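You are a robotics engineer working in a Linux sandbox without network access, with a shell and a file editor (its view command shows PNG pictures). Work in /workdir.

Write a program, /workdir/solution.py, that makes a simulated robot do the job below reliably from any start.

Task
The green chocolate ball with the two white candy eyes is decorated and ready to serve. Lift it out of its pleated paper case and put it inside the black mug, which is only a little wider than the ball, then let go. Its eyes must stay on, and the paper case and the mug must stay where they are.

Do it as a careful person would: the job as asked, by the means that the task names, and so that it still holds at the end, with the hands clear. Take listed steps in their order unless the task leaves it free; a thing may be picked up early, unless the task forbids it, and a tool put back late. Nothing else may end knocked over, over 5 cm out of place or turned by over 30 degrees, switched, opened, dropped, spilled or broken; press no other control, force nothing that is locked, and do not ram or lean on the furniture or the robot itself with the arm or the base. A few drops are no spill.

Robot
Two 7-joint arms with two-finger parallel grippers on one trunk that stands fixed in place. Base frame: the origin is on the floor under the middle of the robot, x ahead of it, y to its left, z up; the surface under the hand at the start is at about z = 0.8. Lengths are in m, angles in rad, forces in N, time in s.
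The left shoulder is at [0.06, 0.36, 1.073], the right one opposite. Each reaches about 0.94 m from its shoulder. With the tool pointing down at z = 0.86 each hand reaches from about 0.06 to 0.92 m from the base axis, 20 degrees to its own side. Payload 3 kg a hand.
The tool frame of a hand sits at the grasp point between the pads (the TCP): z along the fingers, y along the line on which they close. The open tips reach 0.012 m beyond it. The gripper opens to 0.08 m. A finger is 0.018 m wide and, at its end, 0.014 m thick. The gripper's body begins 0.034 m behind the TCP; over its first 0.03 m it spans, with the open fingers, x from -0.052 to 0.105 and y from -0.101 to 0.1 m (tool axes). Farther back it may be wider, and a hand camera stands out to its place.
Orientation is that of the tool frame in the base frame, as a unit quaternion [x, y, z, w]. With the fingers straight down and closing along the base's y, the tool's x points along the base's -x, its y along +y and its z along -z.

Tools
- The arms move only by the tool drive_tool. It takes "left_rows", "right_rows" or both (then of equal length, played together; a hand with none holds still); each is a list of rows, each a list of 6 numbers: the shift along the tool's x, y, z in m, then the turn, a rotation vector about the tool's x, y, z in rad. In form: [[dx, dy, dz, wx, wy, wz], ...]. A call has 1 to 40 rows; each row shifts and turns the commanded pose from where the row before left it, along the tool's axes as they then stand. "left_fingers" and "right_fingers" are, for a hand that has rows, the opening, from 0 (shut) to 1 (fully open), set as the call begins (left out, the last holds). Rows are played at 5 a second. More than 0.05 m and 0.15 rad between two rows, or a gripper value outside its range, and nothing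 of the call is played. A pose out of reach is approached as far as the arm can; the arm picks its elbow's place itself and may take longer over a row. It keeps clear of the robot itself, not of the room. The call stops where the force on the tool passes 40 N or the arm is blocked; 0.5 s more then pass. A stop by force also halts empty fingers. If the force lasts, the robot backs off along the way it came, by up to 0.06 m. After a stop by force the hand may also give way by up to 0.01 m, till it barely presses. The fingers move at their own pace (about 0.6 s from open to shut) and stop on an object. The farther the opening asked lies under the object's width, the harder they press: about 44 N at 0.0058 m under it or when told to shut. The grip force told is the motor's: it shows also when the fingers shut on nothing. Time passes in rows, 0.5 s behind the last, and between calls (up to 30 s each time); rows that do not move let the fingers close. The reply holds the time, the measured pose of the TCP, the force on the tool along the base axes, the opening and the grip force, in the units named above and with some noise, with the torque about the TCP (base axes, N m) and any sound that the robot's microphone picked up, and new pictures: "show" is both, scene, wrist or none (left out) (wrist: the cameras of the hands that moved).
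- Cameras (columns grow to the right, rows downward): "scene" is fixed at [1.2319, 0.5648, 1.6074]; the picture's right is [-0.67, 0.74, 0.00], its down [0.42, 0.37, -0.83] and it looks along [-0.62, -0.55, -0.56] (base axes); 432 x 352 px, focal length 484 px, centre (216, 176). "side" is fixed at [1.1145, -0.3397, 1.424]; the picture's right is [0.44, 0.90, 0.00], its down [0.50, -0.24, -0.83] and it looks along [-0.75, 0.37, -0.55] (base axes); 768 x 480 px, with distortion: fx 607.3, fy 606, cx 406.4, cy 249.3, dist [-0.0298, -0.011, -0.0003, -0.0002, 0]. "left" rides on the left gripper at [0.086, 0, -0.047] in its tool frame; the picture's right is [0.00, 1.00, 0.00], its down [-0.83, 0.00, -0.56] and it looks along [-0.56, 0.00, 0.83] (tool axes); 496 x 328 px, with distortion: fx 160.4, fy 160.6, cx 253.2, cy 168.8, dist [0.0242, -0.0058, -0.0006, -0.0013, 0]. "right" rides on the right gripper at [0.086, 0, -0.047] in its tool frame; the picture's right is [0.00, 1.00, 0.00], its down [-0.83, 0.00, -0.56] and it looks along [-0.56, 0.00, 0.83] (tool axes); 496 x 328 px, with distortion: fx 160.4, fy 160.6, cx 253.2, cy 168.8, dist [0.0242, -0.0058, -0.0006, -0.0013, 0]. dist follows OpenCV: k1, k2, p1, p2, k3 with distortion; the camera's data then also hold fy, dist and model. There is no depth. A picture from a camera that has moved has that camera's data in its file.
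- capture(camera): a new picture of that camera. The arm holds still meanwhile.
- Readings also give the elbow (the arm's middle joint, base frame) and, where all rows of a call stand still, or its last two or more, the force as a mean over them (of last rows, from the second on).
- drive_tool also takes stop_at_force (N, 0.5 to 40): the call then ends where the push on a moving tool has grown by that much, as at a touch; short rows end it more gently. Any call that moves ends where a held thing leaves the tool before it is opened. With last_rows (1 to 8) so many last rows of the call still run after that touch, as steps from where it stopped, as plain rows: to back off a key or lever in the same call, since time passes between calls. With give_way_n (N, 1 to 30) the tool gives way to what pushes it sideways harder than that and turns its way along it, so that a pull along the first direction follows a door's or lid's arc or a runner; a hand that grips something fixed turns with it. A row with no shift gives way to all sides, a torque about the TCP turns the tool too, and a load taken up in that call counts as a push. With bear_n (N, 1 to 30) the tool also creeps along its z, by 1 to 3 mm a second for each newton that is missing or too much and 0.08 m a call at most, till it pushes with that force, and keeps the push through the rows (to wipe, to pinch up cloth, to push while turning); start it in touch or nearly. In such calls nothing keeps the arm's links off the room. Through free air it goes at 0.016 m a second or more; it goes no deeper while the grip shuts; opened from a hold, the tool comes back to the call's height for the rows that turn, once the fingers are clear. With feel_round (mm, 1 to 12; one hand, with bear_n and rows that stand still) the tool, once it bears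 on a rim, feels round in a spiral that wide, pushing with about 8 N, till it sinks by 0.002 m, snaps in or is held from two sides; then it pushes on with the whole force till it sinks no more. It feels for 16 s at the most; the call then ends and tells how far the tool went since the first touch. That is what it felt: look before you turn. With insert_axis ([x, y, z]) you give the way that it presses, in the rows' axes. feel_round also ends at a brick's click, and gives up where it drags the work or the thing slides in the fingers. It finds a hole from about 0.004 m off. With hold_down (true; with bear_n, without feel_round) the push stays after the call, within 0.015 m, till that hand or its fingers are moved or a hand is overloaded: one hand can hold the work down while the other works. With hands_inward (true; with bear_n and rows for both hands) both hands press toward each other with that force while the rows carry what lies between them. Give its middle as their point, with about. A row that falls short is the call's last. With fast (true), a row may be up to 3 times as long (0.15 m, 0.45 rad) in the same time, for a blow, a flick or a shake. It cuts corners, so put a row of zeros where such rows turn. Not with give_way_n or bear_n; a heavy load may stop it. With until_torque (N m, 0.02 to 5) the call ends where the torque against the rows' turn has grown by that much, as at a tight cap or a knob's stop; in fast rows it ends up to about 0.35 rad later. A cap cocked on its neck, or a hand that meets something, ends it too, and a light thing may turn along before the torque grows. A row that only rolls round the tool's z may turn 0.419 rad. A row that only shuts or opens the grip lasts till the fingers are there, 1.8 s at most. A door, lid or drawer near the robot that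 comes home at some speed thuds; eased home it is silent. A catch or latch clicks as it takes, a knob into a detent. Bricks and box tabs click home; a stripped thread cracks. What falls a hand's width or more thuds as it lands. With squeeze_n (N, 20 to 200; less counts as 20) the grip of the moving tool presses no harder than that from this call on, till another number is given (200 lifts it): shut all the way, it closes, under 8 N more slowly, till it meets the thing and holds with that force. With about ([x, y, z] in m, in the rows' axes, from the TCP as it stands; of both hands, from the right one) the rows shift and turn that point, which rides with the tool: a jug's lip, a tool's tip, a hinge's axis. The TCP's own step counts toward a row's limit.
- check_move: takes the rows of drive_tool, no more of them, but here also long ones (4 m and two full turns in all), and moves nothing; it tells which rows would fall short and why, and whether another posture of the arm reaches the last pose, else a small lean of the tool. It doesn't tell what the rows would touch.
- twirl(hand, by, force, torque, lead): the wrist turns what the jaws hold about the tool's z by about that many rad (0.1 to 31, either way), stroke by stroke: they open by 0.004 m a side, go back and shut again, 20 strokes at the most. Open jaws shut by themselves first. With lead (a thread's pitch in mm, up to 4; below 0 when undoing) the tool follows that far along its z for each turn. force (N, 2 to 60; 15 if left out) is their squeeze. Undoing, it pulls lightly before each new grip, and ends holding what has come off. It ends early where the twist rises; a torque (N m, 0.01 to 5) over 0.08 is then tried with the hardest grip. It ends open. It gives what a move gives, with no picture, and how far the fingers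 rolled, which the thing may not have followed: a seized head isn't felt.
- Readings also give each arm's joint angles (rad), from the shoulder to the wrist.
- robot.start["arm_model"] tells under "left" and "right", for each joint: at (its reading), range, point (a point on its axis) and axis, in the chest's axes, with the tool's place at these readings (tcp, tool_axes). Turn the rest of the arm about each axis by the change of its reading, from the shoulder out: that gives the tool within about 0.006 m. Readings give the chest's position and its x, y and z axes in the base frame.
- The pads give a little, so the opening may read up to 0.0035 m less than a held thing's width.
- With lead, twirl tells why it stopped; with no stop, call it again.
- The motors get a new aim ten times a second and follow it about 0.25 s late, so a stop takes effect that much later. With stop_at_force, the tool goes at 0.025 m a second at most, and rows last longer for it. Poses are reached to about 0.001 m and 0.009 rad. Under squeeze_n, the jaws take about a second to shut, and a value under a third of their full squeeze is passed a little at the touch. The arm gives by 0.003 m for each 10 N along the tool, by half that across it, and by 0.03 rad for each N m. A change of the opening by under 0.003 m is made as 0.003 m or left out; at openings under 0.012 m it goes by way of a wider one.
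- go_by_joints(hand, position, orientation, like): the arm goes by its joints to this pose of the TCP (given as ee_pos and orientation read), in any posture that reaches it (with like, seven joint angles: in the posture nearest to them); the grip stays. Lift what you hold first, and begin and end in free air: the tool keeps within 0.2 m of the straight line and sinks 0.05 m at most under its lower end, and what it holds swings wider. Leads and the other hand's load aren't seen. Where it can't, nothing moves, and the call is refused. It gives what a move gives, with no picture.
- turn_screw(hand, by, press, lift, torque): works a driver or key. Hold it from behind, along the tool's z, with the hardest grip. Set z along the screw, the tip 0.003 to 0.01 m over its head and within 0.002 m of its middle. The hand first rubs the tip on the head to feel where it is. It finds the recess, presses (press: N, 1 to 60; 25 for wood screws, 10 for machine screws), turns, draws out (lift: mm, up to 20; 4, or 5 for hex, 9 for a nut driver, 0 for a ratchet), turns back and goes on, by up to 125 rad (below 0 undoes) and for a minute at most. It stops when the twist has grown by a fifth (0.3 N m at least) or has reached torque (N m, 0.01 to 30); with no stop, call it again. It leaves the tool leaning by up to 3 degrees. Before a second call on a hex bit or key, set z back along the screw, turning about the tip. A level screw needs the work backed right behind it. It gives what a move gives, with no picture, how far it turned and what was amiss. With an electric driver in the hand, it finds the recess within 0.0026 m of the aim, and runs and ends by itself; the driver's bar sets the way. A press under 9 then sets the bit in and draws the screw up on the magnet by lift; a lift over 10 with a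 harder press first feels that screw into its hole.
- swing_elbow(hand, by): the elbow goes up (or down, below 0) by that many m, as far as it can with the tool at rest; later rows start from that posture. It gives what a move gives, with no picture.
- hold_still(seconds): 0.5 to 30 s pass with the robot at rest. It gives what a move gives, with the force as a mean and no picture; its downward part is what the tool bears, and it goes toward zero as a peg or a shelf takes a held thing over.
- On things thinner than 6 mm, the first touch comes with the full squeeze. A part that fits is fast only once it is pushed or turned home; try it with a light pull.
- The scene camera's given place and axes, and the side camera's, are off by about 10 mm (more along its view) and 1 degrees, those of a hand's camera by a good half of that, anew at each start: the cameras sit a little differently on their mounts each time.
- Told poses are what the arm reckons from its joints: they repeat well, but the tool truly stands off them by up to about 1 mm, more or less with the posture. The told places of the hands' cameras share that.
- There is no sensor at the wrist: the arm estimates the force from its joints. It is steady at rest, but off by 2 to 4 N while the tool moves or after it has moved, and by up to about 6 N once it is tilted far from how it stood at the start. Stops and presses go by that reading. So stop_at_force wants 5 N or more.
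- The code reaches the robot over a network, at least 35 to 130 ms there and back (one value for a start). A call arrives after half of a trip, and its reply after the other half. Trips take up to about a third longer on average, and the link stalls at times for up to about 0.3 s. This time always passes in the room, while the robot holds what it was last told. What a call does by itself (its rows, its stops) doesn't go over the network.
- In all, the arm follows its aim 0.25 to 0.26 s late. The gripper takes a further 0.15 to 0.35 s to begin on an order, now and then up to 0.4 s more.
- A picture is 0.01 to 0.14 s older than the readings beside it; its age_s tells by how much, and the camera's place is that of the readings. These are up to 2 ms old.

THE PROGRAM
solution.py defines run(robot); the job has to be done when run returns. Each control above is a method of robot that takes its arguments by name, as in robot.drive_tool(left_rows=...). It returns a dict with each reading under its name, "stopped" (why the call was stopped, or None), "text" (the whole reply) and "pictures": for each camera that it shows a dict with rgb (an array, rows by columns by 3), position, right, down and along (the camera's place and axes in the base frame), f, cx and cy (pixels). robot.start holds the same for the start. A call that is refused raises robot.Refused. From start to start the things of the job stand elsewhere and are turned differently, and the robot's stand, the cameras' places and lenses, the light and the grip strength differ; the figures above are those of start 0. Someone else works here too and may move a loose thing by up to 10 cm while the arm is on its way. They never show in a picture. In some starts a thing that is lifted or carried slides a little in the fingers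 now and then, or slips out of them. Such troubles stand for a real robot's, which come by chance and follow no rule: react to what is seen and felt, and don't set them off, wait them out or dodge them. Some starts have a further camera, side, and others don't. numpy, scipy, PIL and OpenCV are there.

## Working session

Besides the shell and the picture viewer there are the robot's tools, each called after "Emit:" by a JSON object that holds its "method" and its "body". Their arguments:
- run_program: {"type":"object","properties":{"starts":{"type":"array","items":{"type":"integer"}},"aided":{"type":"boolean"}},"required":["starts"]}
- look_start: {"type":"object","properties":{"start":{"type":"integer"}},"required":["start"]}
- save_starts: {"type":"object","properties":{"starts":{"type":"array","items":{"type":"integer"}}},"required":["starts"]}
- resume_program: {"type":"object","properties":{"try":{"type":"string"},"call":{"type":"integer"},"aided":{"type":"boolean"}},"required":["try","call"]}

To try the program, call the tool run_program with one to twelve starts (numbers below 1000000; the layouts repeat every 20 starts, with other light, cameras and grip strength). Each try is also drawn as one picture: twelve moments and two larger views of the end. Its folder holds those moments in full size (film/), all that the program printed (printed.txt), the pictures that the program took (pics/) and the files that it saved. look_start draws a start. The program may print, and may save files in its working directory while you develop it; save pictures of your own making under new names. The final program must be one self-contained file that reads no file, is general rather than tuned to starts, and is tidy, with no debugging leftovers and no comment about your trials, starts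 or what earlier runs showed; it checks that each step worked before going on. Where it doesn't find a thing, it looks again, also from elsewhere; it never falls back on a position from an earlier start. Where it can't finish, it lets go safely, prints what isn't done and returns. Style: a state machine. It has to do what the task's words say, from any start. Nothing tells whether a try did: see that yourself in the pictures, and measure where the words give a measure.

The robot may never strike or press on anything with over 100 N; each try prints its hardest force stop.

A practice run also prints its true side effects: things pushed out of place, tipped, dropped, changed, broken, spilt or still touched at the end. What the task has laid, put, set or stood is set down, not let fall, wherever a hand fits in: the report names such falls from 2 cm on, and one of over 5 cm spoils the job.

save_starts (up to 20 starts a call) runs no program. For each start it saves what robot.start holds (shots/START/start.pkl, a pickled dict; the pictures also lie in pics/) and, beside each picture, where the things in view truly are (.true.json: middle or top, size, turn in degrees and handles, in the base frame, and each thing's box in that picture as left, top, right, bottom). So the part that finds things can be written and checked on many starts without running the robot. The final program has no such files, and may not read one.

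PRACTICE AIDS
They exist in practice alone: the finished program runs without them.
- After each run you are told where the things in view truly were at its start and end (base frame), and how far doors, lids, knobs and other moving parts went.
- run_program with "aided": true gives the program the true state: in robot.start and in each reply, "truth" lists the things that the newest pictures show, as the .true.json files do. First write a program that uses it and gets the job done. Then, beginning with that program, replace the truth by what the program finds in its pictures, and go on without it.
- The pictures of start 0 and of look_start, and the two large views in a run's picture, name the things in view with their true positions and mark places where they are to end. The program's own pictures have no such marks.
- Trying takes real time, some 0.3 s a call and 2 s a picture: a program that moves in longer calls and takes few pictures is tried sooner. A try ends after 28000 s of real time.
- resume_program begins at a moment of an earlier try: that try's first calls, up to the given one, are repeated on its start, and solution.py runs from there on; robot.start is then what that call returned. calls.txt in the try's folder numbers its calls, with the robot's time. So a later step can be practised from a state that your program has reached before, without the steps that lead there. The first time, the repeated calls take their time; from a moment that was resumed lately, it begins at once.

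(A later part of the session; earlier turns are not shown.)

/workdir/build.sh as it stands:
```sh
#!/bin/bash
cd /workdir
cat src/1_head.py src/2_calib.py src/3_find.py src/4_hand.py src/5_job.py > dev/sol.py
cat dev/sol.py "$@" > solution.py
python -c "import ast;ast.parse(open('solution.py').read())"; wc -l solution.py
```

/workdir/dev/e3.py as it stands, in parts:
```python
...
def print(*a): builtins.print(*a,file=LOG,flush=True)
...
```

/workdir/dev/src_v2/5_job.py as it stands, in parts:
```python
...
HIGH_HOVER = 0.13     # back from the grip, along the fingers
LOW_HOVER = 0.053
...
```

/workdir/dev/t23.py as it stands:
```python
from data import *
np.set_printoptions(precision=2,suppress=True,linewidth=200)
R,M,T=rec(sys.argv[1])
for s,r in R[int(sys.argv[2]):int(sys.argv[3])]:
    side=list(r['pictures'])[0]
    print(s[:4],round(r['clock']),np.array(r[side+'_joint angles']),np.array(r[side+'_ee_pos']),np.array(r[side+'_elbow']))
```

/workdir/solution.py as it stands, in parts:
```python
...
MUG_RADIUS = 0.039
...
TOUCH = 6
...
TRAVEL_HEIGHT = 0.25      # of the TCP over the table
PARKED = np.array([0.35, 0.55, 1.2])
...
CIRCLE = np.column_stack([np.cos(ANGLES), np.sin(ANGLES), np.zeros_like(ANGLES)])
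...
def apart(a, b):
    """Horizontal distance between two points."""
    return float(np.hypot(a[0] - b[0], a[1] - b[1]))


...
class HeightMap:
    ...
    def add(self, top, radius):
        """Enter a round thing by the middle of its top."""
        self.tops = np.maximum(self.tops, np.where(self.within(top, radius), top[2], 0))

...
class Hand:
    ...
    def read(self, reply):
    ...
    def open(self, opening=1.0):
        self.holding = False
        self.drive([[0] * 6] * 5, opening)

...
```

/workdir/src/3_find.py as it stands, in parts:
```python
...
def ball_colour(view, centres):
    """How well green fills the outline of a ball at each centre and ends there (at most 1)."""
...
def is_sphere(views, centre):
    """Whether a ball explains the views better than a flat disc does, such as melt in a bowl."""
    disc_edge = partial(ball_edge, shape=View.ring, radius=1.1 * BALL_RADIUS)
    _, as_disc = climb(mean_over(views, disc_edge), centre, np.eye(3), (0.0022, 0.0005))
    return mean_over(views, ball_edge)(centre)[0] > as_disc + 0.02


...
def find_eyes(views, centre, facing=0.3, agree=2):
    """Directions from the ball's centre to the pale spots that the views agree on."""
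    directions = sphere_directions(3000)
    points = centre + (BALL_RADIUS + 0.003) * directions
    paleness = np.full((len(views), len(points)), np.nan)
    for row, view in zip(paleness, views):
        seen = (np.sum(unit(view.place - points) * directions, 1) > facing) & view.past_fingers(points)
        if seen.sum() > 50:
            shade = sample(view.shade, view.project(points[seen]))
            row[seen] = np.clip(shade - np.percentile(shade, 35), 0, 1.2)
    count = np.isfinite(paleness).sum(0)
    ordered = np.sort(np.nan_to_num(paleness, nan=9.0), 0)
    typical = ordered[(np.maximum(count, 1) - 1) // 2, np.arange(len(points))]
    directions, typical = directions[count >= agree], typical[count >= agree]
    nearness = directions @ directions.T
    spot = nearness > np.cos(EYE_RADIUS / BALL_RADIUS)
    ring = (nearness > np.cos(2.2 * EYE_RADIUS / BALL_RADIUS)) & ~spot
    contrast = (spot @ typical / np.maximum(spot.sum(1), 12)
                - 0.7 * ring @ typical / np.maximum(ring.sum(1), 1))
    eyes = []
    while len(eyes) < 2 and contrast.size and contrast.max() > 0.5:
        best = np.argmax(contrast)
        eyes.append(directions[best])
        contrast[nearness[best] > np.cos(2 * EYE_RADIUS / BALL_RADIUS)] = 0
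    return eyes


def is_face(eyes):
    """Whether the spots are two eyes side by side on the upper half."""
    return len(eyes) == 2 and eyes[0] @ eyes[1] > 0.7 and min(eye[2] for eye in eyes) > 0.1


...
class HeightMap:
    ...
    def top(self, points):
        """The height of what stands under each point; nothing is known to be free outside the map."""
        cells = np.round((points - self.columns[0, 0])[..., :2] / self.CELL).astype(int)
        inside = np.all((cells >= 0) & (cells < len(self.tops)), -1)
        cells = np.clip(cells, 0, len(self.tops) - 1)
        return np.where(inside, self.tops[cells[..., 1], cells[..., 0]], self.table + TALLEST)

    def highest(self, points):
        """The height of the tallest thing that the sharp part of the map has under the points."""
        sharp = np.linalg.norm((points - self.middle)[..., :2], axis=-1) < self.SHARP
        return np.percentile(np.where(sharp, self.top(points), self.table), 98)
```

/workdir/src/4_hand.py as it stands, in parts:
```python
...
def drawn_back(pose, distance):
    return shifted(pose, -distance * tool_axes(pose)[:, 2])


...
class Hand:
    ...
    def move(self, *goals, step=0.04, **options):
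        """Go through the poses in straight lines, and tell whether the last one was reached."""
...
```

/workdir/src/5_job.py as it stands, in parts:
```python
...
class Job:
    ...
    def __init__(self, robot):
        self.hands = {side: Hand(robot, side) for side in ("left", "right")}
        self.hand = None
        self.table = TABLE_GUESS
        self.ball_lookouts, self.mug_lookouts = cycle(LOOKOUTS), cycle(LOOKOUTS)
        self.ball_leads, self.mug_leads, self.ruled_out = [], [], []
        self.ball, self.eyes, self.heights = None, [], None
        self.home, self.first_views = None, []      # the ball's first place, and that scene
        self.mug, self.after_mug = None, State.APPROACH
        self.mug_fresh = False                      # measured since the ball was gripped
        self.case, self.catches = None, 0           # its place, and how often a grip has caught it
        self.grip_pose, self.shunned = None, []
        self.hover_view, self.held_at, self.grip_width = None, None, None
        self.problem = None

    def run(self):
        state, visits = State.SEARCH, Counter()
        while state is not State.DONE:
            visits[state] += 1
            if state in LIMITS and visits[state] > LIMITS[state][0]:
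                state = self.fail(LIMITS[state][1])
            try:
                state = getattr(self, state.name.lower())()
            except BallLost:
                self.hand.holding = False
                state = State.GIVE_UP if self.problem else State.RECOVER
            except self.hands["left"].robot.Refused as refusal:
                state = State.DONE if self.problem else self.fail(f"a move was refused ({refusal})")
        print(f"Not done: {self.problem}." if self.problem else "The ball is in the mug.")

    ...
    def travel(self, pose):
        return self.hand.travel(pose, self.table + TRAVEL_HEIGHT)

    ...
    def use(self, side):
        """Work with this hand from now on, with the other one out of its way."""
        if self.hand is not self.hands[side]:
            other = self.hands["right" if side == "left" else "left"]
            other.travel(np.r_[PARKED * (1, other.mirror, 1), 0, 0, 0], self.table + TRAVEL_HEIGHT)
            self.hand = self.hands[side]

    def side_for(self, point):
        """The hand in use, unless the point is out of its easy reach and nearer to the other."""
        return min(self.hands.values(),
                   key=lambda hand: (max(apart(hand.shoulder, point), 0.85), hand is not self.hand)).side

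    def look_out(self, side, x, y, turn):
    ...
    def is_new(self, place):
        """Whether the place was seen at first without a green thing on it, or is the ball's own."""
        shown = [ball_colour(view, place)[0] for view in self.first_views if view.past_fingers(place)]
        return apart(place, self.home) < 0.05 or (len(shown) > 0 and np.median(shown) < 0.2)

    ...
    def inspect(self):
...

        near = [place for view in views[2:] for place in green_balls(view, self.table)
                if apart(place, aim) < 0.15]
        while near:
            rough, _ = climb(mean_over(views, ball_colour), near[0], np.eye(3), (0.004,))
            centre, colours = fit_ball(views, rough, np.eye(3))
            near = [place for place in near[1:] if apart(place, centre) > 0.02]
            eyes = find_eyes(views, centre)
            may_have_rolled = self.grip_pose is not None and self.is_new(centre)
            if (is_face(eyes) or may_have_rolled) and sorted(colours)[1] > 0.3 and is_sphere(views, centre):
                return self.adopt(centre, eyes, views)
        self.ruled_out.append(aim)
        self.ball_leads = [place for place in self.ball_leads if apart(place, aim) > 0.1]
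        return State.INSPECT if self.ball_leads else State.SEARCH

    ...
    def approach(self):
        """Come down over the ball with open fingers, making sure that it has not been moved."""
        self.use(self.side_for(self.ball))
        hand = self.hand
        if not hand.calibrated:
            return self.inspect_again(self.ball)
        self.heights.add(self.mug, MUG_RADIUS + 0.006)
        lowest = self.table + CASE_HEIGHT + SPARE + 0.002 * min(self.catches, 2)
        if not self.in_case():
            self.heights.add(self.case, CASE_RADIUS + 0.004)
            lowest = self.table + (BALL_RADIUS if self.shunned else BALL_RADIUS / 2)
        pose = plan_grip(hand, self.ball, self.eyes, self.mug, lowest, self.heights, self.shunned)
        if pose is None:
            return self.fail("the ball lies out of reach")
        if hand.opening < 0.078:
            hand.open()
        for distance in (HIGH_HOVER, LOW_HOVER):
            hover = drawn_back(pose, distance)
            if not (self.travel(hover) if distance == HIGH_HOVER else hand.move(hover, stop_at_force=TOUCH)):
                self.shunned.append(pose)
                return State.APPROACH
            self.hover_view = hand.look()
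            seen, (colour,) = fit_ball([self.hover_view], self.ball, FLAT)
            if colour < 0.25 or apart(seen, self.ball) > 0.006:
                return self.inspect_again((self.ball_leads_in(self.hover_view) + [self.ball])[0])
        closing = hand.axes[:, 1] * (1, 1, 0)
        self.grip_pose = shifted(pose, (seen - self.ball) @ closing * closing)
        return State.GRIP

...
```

View /workdir/runs/017_start67/film.png

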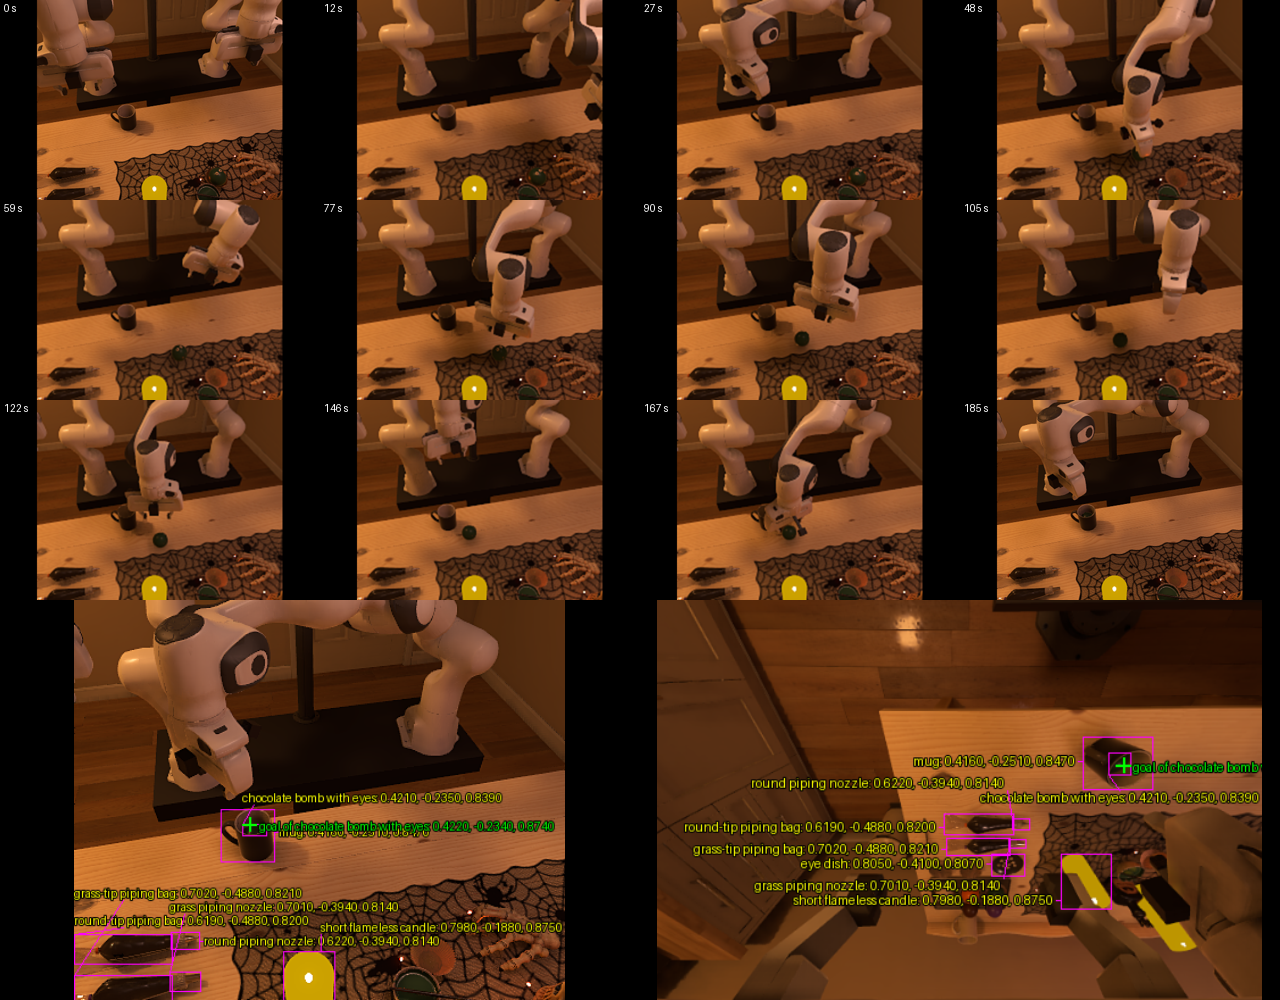

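```bash
cd /workdir; python - <<'EOF'
def sub(f,a,b):
    s=open(f).read(); assert s.count(a)==1,(f,a,s.count(a)); open(f,'w').write(s.replace(a,b))
f='src/5_job.py'
sub(f,'''            other = self.hands["right" if side == "left" else "left"]
            other.travel(np.r_[PARKED * (1, other.mirror, 1), 0, 0, 0], self.table + TRAVEL_HEIGHT)
            self.hand = self.hands[side]
''','''            self.hand, other = self.hands[side], self.hands["right" if side == "left" else "left"]
            other.travel(np.r_[PARKED * (1, other.mirror, 1), 0, 0, 0], self.table + TRAVEL_HEIGHT)
''')
sub(f,'''        self.hands = {side''','''        self.robot = robot
        self.hands = {side''')
sub(f,'''self.hands["left"].robot.Refused''','''self.robot.Refused''')
EOF
./build.sh; awk 'length>104{print FILENAME": "FNR": "length": "$0}' src/*.py; python -m pyflakes solution.py 2>&1 | head; python - <<'EOF'
import ast,re,collections
s=open('/workdir/solution.py').read(); t=ast.parse(s)
names=set()
for n in ast.walk(t):
    if isinstance(n,(ast.FunctionDef,ast.ClassDef)): names.add(n.name)
    if isinstance(n,ast.Name) and isinstance(n.ctx,ast.Store): names.add(n.id)
    if isinstance(n,ast.Attribute) and isinstance(n.ctx,ast.Store): names.add(n.attr)
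    if isinstance(n,ast.arg): names.add(n.arg)
    if isinstance(n,ast.alias): names.add(n.asname or n.name)
print([n for n in sorted(names) if len(re.findall(r'\b'+n+r'\b',s))<2])
EOF
grep -n "find_eyes(\|ball_edge(\|is_sphere(" solution.py; python dev/t23.py runs/017_start67 6 9 2>&1 | tail -8
```

```text
1107 solution.py
src/3_find.py: 183: 106:                 spots = view.place + (points - view.place) * (table - view.place[2]) / (z - view.place[2])
src/3_find.py: 219: 110:             mask = cv2.morphologyEx((agreed & plausible[a]).astype(np.uint8), cv2.MORPH_OPEN, np.ones((5, 5)))
src/4_hand.py: 117: 106:         """Go to a pose by a way that is at least at height `z`; raise an elbow that has drifted aside."""
src/4_hand.py: 161: 112:     return np.any((np.linalg.norm(offset[..., :2], axis=-1) < MUG_RADIUS + 0.004) & (offset[..., 2] < 0.006), 1)
src/5_job.py: 96: 105:                    key=lambda hand: (max(apart(hand.shoulder, point), 0.85), hand is not self.hand)).side
src/5_job.py: 143: 109:         return sorted(places, key=lambda place: 1.5 * apart(place, view.place) - ball_colour(view, place)[0])
src/5_job.py: 154: 111:         under_ball, under_body = (self.heights.highest(way + radius * CIRCLE[::6]) for radius in (0.045, 0.11))
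src/5_job.py: 215: 108:             if (is_face(eyes) or may_have_rolled) and sorted(colours)[1] > 0.3 and is_sphere(views, centre):
src/5_job.py: 258: 109:             if not (self.travel(hover) if distance == HIGH_HOVER else hand.move(hover, stop_at_force=TOUCH)):
python3.13: No module named pyflakes
['approach', 'carry', 'check', 'find_mug', 'give_up', 'inspect', 'lift', 'move_off', 'recover', 'release']
300:def ball_edge(view, centres, colour_weight=12, shape=View.outline, radius=BALL_OUTLINE):
334:def is_sphere(views, centre):
365:def find_eyes(views, centre, facing=0.3, agree=2):
939:            eyes = find_eyes(views, centre)
941:            if (is_face(eyes) or may_have_rolled) and sorted(colours)[1] > 0.3 and is_sphere(views, centre):
FIND 27 [ 0.94  0.74  0.13  1.01 -0.09  1.4   0.04] [ 0.46 -0.28  1.06] [0.21 0.13 1.25]
APPR 34 [ 0.38  0.83  0.07  1.06 -0.06  1.25 -1.03] [0.76 0.05 0.98] [0.33 0.25 1.23]
APPR 38 [ 0.37  0.91  0.07  1.13 -0.06  1.1  -1.02] [0.76 0.05 0.9 ] [0.34 0.25 1.2 ]
```

```bash
cd /workdir; python - <<'EOF'
def sub(f,a,b):
    s=open(f).read(); assert s.count(a)==1,(f,a,s.count(a)); open(f,'w').write(s.replace(a,b))
f='src/3_find.py'
sub(f,'def find_eyes(views, centre, facing=0.3, agree=2):','def find_eyes(views, centre):')
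sub(f,'1) > facing) &','1) > 0.3) &')
sub(f,'directions[count >= agree], typical[count >= agree]','directions[count >= 2], typical[count >= 2]')
sub(f,'''                spots = view.place + (points - view.place) * (table - view.place[2]) / (z - view.place[2])
''','''                stretch = (table - view.place[2]) / (z - view.place[2])
                spots = view.place + stretch * (points - view.place)
''')
sub(f,'''            mask = cv2.morphologyEx((agreed & plausible[a]).astype(np.uint8), cv2.MORPH_OPEN, np.ones((5, 5)))
''','''            mask = (agreed & plausible[a]).astype(np.uint8)
            mask = cv2.morphologyEx(mask, cv2.MORPH_OPEN, np.ones((5, 5)))
''')
sub(f,'''        return np.percentile(np.where(sharp, self.top(points), self.table), 98)
''','''        return np.percentile(np.where(sharp, self.top(points), self.table), 98)


''')
f='src/4_hand.py'
sub(f,'''"""Go to a pose by a way that is at least at height `z`; raise an elbow that has drifted aside."""''','''"""Go to a pose by a way no lower than `z`; then raise an elbow that has drifted aside."""''')
sub(f,'''    return np.any((np.linalg.norm(offset[..., :2], axis=-1) < MUG_RADIUS + 0.004) & (offset[..., 2] < 0.006), 1)
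''','''    beside = np.linalg.norm(offset[..., :2], axis=-1)
    return np.any((beside < MUG_RADIUS + 0.004) & (offset[..., 2] < 0.006), 1)
''')
f='src/5_job.py'
sub(f,'''        return min(self.hands.values(),
                   key=lambda hand: (max(apart(hand.shoulder, point), 0.85), hand is not self.hand)).side
''','''        def effort(hand):
            return max(apart(hand.shoulder, point), 0.85), hand is not self.hand

        return min(self.hands.values(), key=effort).side
''')
sub(f,'''        return sorted(places, key=lambda place: 1.5 * apart(place, view.place) - ball_colour(view, place)[0])
''','''        return sorted(places, key=lambda at: 1.5 * apart(at, view.place) - ball_colour(view, at)[0])
''')
sub(f,'''        under_ball, under_body = (self.heights.highest(way + radius * CIRCLE[::6]) for radius in (0.045, 0.11))
''','''        under_ball = self.heights.highest(way + 0.045 * CIRCLE[::6])
        under_body = self.heights.highest(way + 0.11 * CIRCLE[::6])
''')
sub(f,'''            may_have_rolled = self.grip_pose is not None and self.is_new(centre)
            if (is_face(eyes) or may_have_rolled) and sorted(colours)[1] > 0.3 and is_sphere(views, centre):
''','''            may_have_rolled = self.grip_pose is not None and self.is_new(centre)
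            is_green = sorted(colours)[1] > 0.3
            if (is_face(eyes) or may_have_rolled) and is_green and is_sphere(views, centre):
''')
sub(f,'''        for distance in (HIGH_HOVER, LOW_HOVER):
            hover = drawn_back(pose, distance)
            if not (self.travel(hover) if distance == HIGH_HOVER else hand.move(hover, stop_at_force=TOUCH)):
''','''        descend = partial(hand.move, stop_at_force=TOUCH)
        for go, distance in ((self.travel, HIGH_HOVER), (descend, LOW_HOVER)):
            if not go(drawn_back(pose, distance)):
''')
EOF
./build.sh; awk 'length>104{print FILENAME": "FNR": "length": "$0}' src/*.py; grep -n -B3 -A1 "^# -----" solution.py | grep -v "^--" | head -70
```

```text
1116 solution.py
113-    return sorted(zip(grid[found], scores[found]), key=lambda item: -item[1])[:count]
114-
115-
116:# ---------------------------------------------------------------- pictures
117-
193-    return values.reshape(pixels.shape[:-1])
194-
195-
196:# ---------------------------------------------------------------- calibration
197-
285-    return unknown[:6], TABLE_GUESS + unknown[6]
286-
287-
288:# ---------------------------------------------------------------- the ball
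289-
394-    return len(eyes) == 2 and eyes[0] @ eyes[1] > 0.7 and min(eye[2] for eye in eyes) > 0.1
395-
396-
397:# ---------------------------------------------------------------- the mug
398-
442-    return sorted((item for item in found if item[1] > MUG_LIKELY), key=lambda item: -item[1])
443-
444-
445:# ---------------------------------------------------------------- what stands around
446-
537-        return np.percentile(np.where(sharp, self.top(points), self.table), 98)
538-
539-
540:# ---------------------------------------------------------------- the hands
541-
672-        return View(picture, self.mount, self.holding)
673-
674-
675:# ---------------------------------------------------------------- choosing the grip
676-
729-    return poses[np.argmin(cost)] if np.isfinite(cost).any() else None
730-
731-
732:# ---------------------------------------------------------------- the job
733-
```

Emit:
{"method": "run_program", "body": {"starts": [100,101,102,103,104,105,106,107,108,109]}}

```text
start 100: the program ran to its end; ended at 55 s after 32 calls; force stops 0; side effects: none; picture: runs/018_start100/film.png
truly, at the start (base frame, m): chocolate bomb with eyes middle [0.762, 0.053, 0.833], turned -90.0 degrees; mug middle [0.509, -0.055, 0.847], turned -176.0 degrees; left eye of the bomb middle [0.756, 0.059, 0.866], turned -79.0 degrees; skeleton hand ornament middle [0.748, 0.217, 0.821], turned -90.0 degrees; right eye of the bomb middle [0.763, 0.043, 0.866], turned -116.0 degrees; short flameless candle middle [0.798, -0.188, 0.875], turned -50.0 degrees; round piping nozzle middle [0.622, -0.394, 0.814], turned -4.0 degrees; paper case of the bomb with eyes middle [0.762, 0.05, 0.815], turned -70.0 degrees
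truly, at the end (base frame, m): chocolate bomb with eyes middle [0.529, -0.055, 0.839], turned -91.0 degrees; mug middle [0.509, -0.055, 0.847], turned -176.0 degrees; right eye of the bomb middle [0.53, -0.064, 0.872], turned -117.0 degrees; left eye of the bomb middle [0.523, -0.048, 0.872], turned -80.0 degrees; short flameless candle middle [0.798, -0.188, 0.875], turned -50.0 degrees; paper case of the bomb with eyes middle [0.762, 0.05, 0.815], turned -70.0 degrees; skull stopper middle [0.906, -0.122, 0.945], turned -108.0 degrees; food brush middle [0.833, 0.02, 0.842], turned -111.0 degrees; small bowl middle [0.817, -0.006, 0.82], turned -90.0 degrees; bat stopper middle [0.909, 0.003, 0.934], turned -95.0 degrees; potion bottle middle [0.906, -0.122, 0.864], turned -108.0 degrees; round piping nozzle middle [0.622, -0.394, 0.814], turned -4.0 degrees; potion bottle middle [0.909, 0.003, 0.858], turned -95.0 degrees; grass piping nozzle middle [0.701, -0.394, 0.814], turned -177.0 degrees; string lights middle [0.861, 0.078, 0.81]; lace cloth middle [0.887, 0.08, 0.8], its own corners [[0.588, 0.48, 0.8], [0.588, -0.32, 0.8], [1.185, -0.32, 0.8], [1.185, 0.48, 0.8]], 100% lying open
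The ball is in the mug.

start 101: the program ran to its end; ended at 56 s after 33 calls; force stops 0; side effects: none; picture: runs/018_start101/film.png
truly, at the start (base frame, m): chocolate bomb with eyes middle [0.811, 0.053, 0.833], turned -90.0 degrees; mug middle [0.551, 0.01, 0.847], turned -8.0 degrees; left eye of the bomb middle [0.805, 0.06, 0.866], turned -79.0 degrees; round piping nozzle middle [0.672, -0.394, 0.814], turned -4.0 degrees; right eye of the bomb middle [0.813, 0.044, 0.866], turned -116.0 degrees; skeleton hand ornament middle [0.798, 0.218, 0.821], turned -90.0 degrees
truly, at the end (base frame, m): chocolate bomb with eyes middle [0.531, 0.013, 0.839], turned -80.0 degrees; mug middle [0.55, 0.011, 0.847], turned -8.0 degrees; right eye of the bomb middle [0.517, 0.022, 0.869], turned -97.0 degrees; left eye of the bomb middle [0.508, 0.031, 0.857], turned -72.0 degrees; paper case of the bomb with eyes middle [0.811, 0.05, 0.815], turned -70.0 degrees; short flameless candle middle [0.848, -0.188, 0.875], turned -50.0 degrees; food brush middle [0.883, 0.02, 0.842], turned -111.0 degrees; small bowl middle [0.867, -0.006, 0.82], turned -90.0 degrees; bat stopper middle [0.959, 0.003, 0.934], turned -95.0 degrees; skull stopper middle [0.956, -0.122, 0.945], turned -108.0 degrees; skeleton hand ornament middle [0.798, 0.218, 0.821], turned -90.0 degrees; string lights middle [0.911, 0.078, 0.81]; potion bottle middle [0.959, 0.003, 0.858], turned -95.0 degrees; potion bottle middle [0.956, -0.122, 0.864], turned -108.0 degrees; lace cloth middle [0.936, 0.08, 0.8], its own corners [[0.638, 0.48, 0.8], [0.638, -0.32, 0.8], [1.235, -0.32, 0.8], [1.235, 0.48, 0.8]], 100% lying open
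The ball is in the mug.

start 102: the program ran to its end; ended at 97 s after 54 calls; force stops 0; side effects: none; picture: runs/018_start102/film.png
truly, at the start (base frame, m): chocolate bomb with eyes middle [0.812, 0.053, 0.833], turned -90.0 degrees; mug middle [0.528, 0.006, 0.847], turned 113.0 degrees; round piping nozzle middle [0.672, -0.394, 0.814], turned -4.0 degrees; short flameless candle middle [0.848, -0.188, 0.875], turned -50.0 degrees; skeleton hand ornament middle [0.798, 0.217, 0.821], turned -90.0 degrees; grass piping nozzle middle [0.751, -0.394, 0.814], turned -177.0 degrees; left eye of the bomb middle [0.806, 0.059, 0.866], turned -79.0 degrees; round-tip piping bag middle [0.669, -0.488, 0.82]; right eye of the bomb middle [0.813, 0.043, 0.866], turned -116.0 degrees; grass-tip piping bag middle [0.752, -0.488, 0.821]; candy eye middle [0.831, -0.398, 0.806], turned 40.0 degrees; paper case of the bomb with eyes middle [0.812, 0.05, 0.815], turned -70.0 degrees; skull stopper middle [0.956, -0.122, 0.945], turned -108.0 degrees
truly, at the end (base frame, m): chocolate bomb with eyes middle [0.535, -0.011, 0.839], turned 91.0 degrees; mug middle [0.528, 0.006, 0.847], turned 113.0 degrees; right eye of the bomb middle [0.559, -0.003, 0.815], turned 120.0 degrees; left eye of the bomb middle [0.553, -0.02, 0.812], turned 74.0 degrees; paper case of the bomb with eyes middle [0.812, 0.051, 0.815], turned -70.0 degrees; short flameless candle middle [0.848, -0.188, 0.875], turned -50.0 degrees; food brush middle [0.883, 0.02, 0.842], turned -111.0 degrees; small bowl middle [0.867, -0.006, 0.82], turned -90.0 degrees; skull stopper middle [0.956, -0.122, 0.945], turned -108.0 degrees; bat stopper middle [0.959, 0.003, 0.934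], turned -95.0 degrees; skeleton hand ornament middle [0.798, 0.217, 0.821], turned -90.0 degrees; string lights middle [0.911, 0.078, 0.81]; potion bottle middle [0.956, -0.122, 0.864], turned -108.0 degrees; potion bottle middle [0.959, 0.003, 0.858], turned -95.0 degrees; round piping nozzle middle [0.672, -0.394, 0.814], turned -4.0 degrees
The ball is in the mug.

start 103: the program ran to its end; ended at 56 s after 32 calls; force stops 0; side effects: none; picture: runs/018_start103/film.png
truly, at the start (base frame, m): chocolate bomb with eyes middle [0.762, 0.053, 0.833], turned -90.0 degrees; mug middle [0.413, 0.022, 0.847], turned -42.0 degrees; short flameless candle middle [0.798, -0.188, 0.875], turned -50.0 degrees; skull stopper middle [0.906, -0.122, 0.945], turned -108.0 degrees; round piping nozzle middle [0.622, -0.394, 0.814], turned -4.0 degrees; skeleton hand ornament middle [0.748, 0.217, 0.821], turned -90.0 degrees; grass piping nozzle middle [0.701, -0.394, 0.814], turned -177.0 degrees; left eye of the bomb middle [0.756, 0.059, 0.866], turned -79.0 degrees; right eye of the bomb middle [0.763, 0.043, 0.866], turned -116.0 degrees; round-tip piping bag middle [0.619, -0.488, 0.82]; grass-tip piping bag middle [0.702, -0.488, 0.821]; eye dish middle [0.805, -0.41, 0.807], turned -90.0 degrees; potion bottle middle [0.906, -0.122, 0.864], turned -108.0 degrees; resin skull middle [0.934, 0.262, 0.875], turned -50.0 degrees; bat stopper middle [0.909, 0.003, 0.934], turned -95.0 degrees; paper case of the bomb with eyes middle [0.762, 0.05, 0.815], turned -70.0 degrees
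truly, at the end (base frame, m): chocolate bomb with eyes middle [0.402, 0.033, 0.839], turned -93.0 degrees; mug middle [0.413, 0.022, 0.847], turned -42.0 degrees; right eye of the bomb middle [0.403, 0.023, 0.872], turned -119.0 degrees; left eye of the bomb middle [0.396, 0.04, 0.872], turned -82.0 degrees; paper case of the bomb with eyes middle [0.763, 0.051, 0.815], turned -70.0 degrees; short flameless candle middle [0.798, -0.188, 0.875], turned -50.0 degrees; food brush middle [0.833, 0.02, 0.842], turned -111.0 degrees; small bowl middle [0.817, -0.006, 0.82], turned -90.0 degrees
The ball is in the mug.

start 104: the program ran to its end; ended at 137 s after 75 calls; force stops 0; side effects: none; picture: runs/018_start104/film.png
truly, at the start (base frame, m): chocolate bomb with eyes middle [0.812, 0.053, 0.833], turned -90.0 degrees; mug middle [0.552, -0.179, 0.847], turned -118.0 degrees; left eye of the bomb middle [0.806, 0.059, 0.866], turned -79.0 degrees; skeleton hand ornament middle [0.798, 0.217, 0.821], turned -90.0 degrees; right eye of the bomb middle [0.813, 0.043, 0.866], turned -116.0 degrees; paper case of the bomb with eyes middle [0.812, 0.05, 0.815], turned -70.0 degrees; round piping nozzle middle [0.672, -0.394, 0.814], turned -4.0 degrees; resin skull middle [0.984, 0.262, 0.875], turned -50.0 degrees; food brush middle [0.883, 0.02, 0.842], turned -111.0 degrees; bat stopper middle [0.959, 0.003, 0.934], turned -95.0 degrees
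truly, at the end (base frame, m): chocolate bomb with eyes middle [0.56, -0.165, 0.839], turned -106.0 degrees; mug middle [0.552, -0.179, 0.847], turned -118.0 degrees; right eye of the bomb middle [0.559, -0.174, 0.872], turned -132.0 degrees; left eye of the bomb middle [0.556, -0.157, 0.872], turned -95.0 degrees; short flameless candle middle [0.848, -0.188, 0.875], turned -50.0 degrees; round piping nozzle middle [0.672, -0.394, 0.814], turned -4.0 degrees; grass piping nozzle middle [0.751, -0.394, 0.814], turned -177.0 degrees; round-tip piping bag middle [0.669, -0.488, 0.82]; skull stopper middle [0.956, -0.122, 0.945], turned -108.0 degrees; candy eye middle [0.831, -0.398, 0.806], turned 40.0 degrees; candy eye middle [0.851, -0.39, 0.806], turned -170.0 degrees; grass-tip piping bag middle [0.752, -0.488, 0.821]; candy eye middle [0.84, -0.411, 0.806], turned 50.0 degrees; small bowl middle [0.867, -0.006, 0.82], turned -90.0 degrees; paper case of the bomb with eyes middle [0.81, 0.052, 0.815], turned -71.0 degrees; candy eye middle [0.866, -0.382, 0.806], turned 180.0 degrees
The ball is in the mug.

start 105: the program ran to its end; ended at 59 s after 32 calls; force stops 0; side effects: none; picture: runs/018_start105/film.png
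truly, at the start (base frame, m): chocolate bomb with eyes middle [0.762, 0.053, 0.833], turned -90.0 degrees; mug middle [0.388, 0.019, 0.847], turned 20.0 degrees; short flameless candle middle [0.798, -0.188, 0.875], turned -50.0 degrees; skeleton hand ornament middle [0.748, 0.217, 0.821], turned -90.0 degrees; left eye of the bomb middle [0.756, 0.059, 0.866], turned -79.0 degrees; skull stopper middle [0.906, -0.122, 0.945], turned -108.0 degrees; right eye of the bomb middle [0.763, 0.043, 0.866], turned -116.0 degrees; round piping nozzle middle [0.622, -0.394, 0.814], turned -4.0 degrees; grass piping nozzle middle [0.701, -0.394, 0.814], turned -177.0 degrees; food brush middle [0.833, 0.02, 0.842], turned -111.0 degrees; small bowl middle [0.817, -0.006, 0.82], turned -90.0 degrees; paper case of the bomb with eyes middle [0.762, 0.05, 0.815], turned -70.0 degrees; bat stopper middle [0.909, 0.003, 0.934], turned -95.0 degrees; resin skull middle [0.934, 0.262, 0.875], turned -50.0 degrees; potion bottle middle [0.906, -0.122, 0.864], turned -108.0 degrees; tall flameless candle middle [0.959, 0.115, 0.895], turned -90.0 degrees
truly, at the end (base frame, m): chocolate bomb with eyes middle [0.369, 0.011, 0.839], turned -79.0 degrees; mug middle [0.388, 0.019, 0.847], turned 20.0 degrees; right eye of the bomb middle [0.353, -0.011, 0.859], turned -95.0 degrees; left eye of the bomb middle [0.344, 0.004, 0.861], turned -80.0 degrees; paper case of the bomb with eyes middle [0.763, 0.051, 0.815], turned -70.0 degrees
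The ball is in the mug.

start 106: the program ran to its end; ended at 55 s after 33 calls; force stops 0; side effects: none; picture: runs/018_start106/film.png
truly, at the start (base frame, m): chocolate bomb with eyes middle [0.811, 0.103, 0.833], turned -90.0 degrees; mug middle [0.584, -0.15, 0.847], turned -77.0 degrees; round piping nozzle middle [0.672, -0.344, 0.814], turned -4.0 degrees; round-tip piping bag middle [0.669, -0.438, 0.82]
truly, at the end (base frame, m): chocolate bomb with eyes middle [0.579, -0.132, 0.839], turned -121.0 degrees; mug middle [0.584, -0.15, 0.847], turned -77.0 degrees; right eye of the bomb middle [0.558, -0.124, 0.864], turned -129.0 degrees; left eye of the bomb middle [0.561, -0.108, 0.855], turned -124.0 degrees; short flameless candle middle [0.848, -0.138, 0.875], turned -50.0 degrees; round piping nozzle middle [0.672, -0.344, 0.814], turned -4.0 degrees; grass piping nozzle middle [0.751, -0.344, 0.814], turned -177.0 degrees; round-tip piping bag middle [0.669, -0.438, 0.82]; skull stopper middle [0.956, -0.072, 0.945], turned -108.0 degrees; grass-tip piping bag middle [0.752, -0.438, 0.821]; eye dish middle [0.855, -0.36, 0.807], turned -90.0 degrees; candy eye middle [0.843, -0.379, 0.806], turned -100.0 degrees; candy eye middle [0.855, -0.366, 0.806], turned -90.0 degrees; candy eye middle [0.879, -0.354, 0.806], turned -30.0 degrees; small bowl middle [0.867, 0.044, 0.82], turned -90.0 degrees; candy eye middle [0.869, -0.371, 0.806], turned 120.0 degrees
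The ball is in the mug.

start 107: the program ran to its end; ended at 58 s after 32 calls; force stops 0; side effects: none; picture: runs/018_start107/film.png
truly, at the start (base frame, m): chocolate bomb with eyes middle [0.762, 0.053, 0.833], turned -90.0 degrees; mug middle [0.416, -0.251, 0.847], turned -111.0 degrees; left eye of the bomb middle [0.756, 0.059, 0.866], turned -79.0 degrees; right eye of the bomb middle [0.763, 0.043, 0.866], turned -116.0 degrees; skeleton hand ornament middle [0.748, 0.217, 0.821], turned -90.0 degrees; round piping nozzle middle [0.622, -0.394, 0.814], turned -4.0 degrees; paper case of the bomb with eyes middle [0.762, 0.05, 0.815], turned -70.0 degrees; short flameless candle middle [0.798, -0.188, 0.875], turned -50.0 degrees; grass piping nozzle middle [0.701, -0.394, 0.814], turned -177.0 degrees; round-tip piping bag middle [0.619, -0.488, 0.82]; food brush middle [0.833, 0.02, 0.842], turned -111.0 degrees; small bowl middle [0.817, -0.006, 0.82], turned -90.0 degrees; bat stopper middle [0.909, 0.003, 0.934], turned -95.0 degrees; grass-tip piping bag middle [0.702, -0.488, 0.821]
truly, at the end (base frame, m): chocolate bomb with eyes middle [0.421, -0.234, 0.839], turned -126.0 degrees; mug middle [0.416, -0.251, 0.847], turned -111.0 degrees; right eye of the bomb middle [0.417, -0.243, 0.872], turned -152.0 degrees; left eye of the bomb middle [0.42, -0.225, 0.872], turned -115.0 degrees; round piping nozzle middle [0.622, -0.394, 0.814], turned -4.0 degrees; round-tip piping bag middle [0.619, -0.488, 0.82]; grass piping nozzle middle [0.701, -0.394, 0.814], turned -177.0 degrees; grass-tip piping bag middle [0.702, -0.488, 0.821]; short flameless candle middle [0.798, -0.188, 0.875], turned -50.0 degrees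; eye dish middle [0.805, -0.41, 0.807], turned -90.0 degrees
The ball is in the mug.

start 108: the program ran to its end; ended at 59 s after 33 calls; force stops 0; side effects: none; picture: runs/018_start108/film.png
truly, at the start (base frame, m): chocolate bomb with eyes middle [0.711, 0.003, 0.833], turned -90.0 degrees; mug middle [0.326, -0.05, 0.847], turned -68.0 degrees; skeleton hand ornament middle [0.698, 0.168, 0.821], turned -90.0 degrees; short flameless candle middle [0.748, -0.238, 0.875], turned -50.0 degrees; left eye of the bomb middle [0.705, 0.01, 0.866], turned -79.0 degrees; right eye of the bomb middle [0.713, -0.006, 0.866], turned -116.0 degrees; skull stopper middle [0.856, -0.172, 0.945], turned -108.0 degrees; resin skull middle [0.884, 0.212, 0.875], turned -50.0 degrees; round piping nozzle middle [0.572, -0.444, 0.814], turned -4.0 degrees; paper case of the bomb with eyes middle [0.712, 0.0, 0.815], turned -70.0 degrees; grass piping nozzle middle [0.651, -0.444, 0.814], turned -177.0 degrees; tall flameless candle middle [0.909, 0.065, 0.895], turned -90.0 degrees; remote off button middle [0.616, 0.52, 0.815], slid to -0.0 (shut 0.0, open 0.002); bat stopper middle [0.859, -0.047, 0.934], turned -95.0 degrees; remote on button middle [0.651, 0.52, 0.815], slid to -0.0 (shut 0.0, open 0.002); food brush middle [0.783, -0.03, 0.842], turned -111.0 degrees
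truly, at the end (base frame, m): chocolate bomb with eyes middle [0.32, -0.033, 0.839], turned -66.0 degrees; mug middle [0.326, -0.05, 0.847], turned -68.0 degrees; right eye of the bomb middle [0.325, -0.041, 0.872], turned -92.0 degrees; left eye of the bomb middle [0.311, -0.029, 0.872], turned -54.0 degrees; round-tip piping bag middle [0.569, -0.538, 0.82]; paper case of the bomb with eyes middle [0.712, 0.0, 0.815], turned -70.0 degrees
truly, parts that move: remote off button slides from 0 (shut) to 2 (open) mm: -0 at the start, -0 to -0 on the way, -0 at the end; remote on button slides from 0 (shut) to 2 (open) mm: -0 at the start, -0 to -0 on the way, -0 at the end; string lights switch slides from -12 (shut) to 0 (open) mm: -0 at the start, -0 to -0 on the way, -0 at the end
The ball is in the mug.

start 109: the program ran to its end; ended at 150 s after 78 calls; force stops 0; side effects: none; picture: runs/018_start109/film.png
truly, at the start (base frame, m): chocolate bomb with eyes middle [0.712, 0.053, 0.833], turned -90.0 degrees; mug middle [0.317, -0.247, 0.847], turned -100.0 degrees; left eye of the bomb middle [0.706, 0.059, 0.866], turned -79.0 degrees; right eye of the bomb middle [0.713, 0.043, 0.866], turned -116.0 degrees; bat stopper middle [0.859, 0.003, 0.934], turned -95.0 degrees; skeleton hand ornament middle [0.698, 0.217, 0.821], turned -90.0 degrees; paper case of the bomb with eyes middle [0.712, 0.05, 0.815], turned -70.0 degrees; food brush middle [0.783, 0.02, 0.842], turned -111.0 degrees; round piping nozzle middle [0.572, -0.394, 0.814], turned -4.0 degrees; tall flameless candle middle [0.909, 0.115, 0.895], turned -90.0 degrees; small bowl middle [0.767, -0.006, 0.82], turned -90.0 degrees; string lights middle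 [0.811, 0.078, 0.81]; resin skull middle [0.884, 0.262, 0.875], turned -50.0 degrees; skull stopper middle [0.856, -0.122, 0.945], turned -108.0 degrees; potion bottle middle [0.859, 0.003, 0.858], turned -95.0 degrees; round-tip piping bag middle [0.569, -0.488, 0.82]
truly, at the end (base frame, m): chocolate bomb with eyes middle [0.32, -0.229, 0.839], turned -130.0 degrees; mug middle [0.317, -0.247, 0.847], turned -100.0 degrees; right eye of the bomb middle [0.315, -0.237, 0.872], turned -156.0 degrees; left eye of the bomb middle [0.32, -0.22, 0.872], turned -119.0 degrees; round piping nozzle middle [0.572, -0.394, 0.814], turned -4.0 degrees; round-tip piping bag middle [0.569, -0.488, 0.82]; grass piping nozzle middle [0.651, -0.394, 0.814], turned -177.0 degrees; grass-tip piping bag middle [0.652, -0.488, 0.821]
The ball is in the mug.
```

```bash
cd /workdir; head -5 runs/018_start102/calls.txt | cut -c1-250; for s in 102 104 109; do echo "== $s"; grep -nE "stop|left the tool|fingers|heard|thud" runs/018_start$s/calls.txt | cut -c1-200; done
```

```text
1 2.6 s drive_tool
2 5.0 s drive_tool
3 5.1 s capture
4 7.5 s drive_tool
5 7.6 s capture
== 102
== 104
== 109
```

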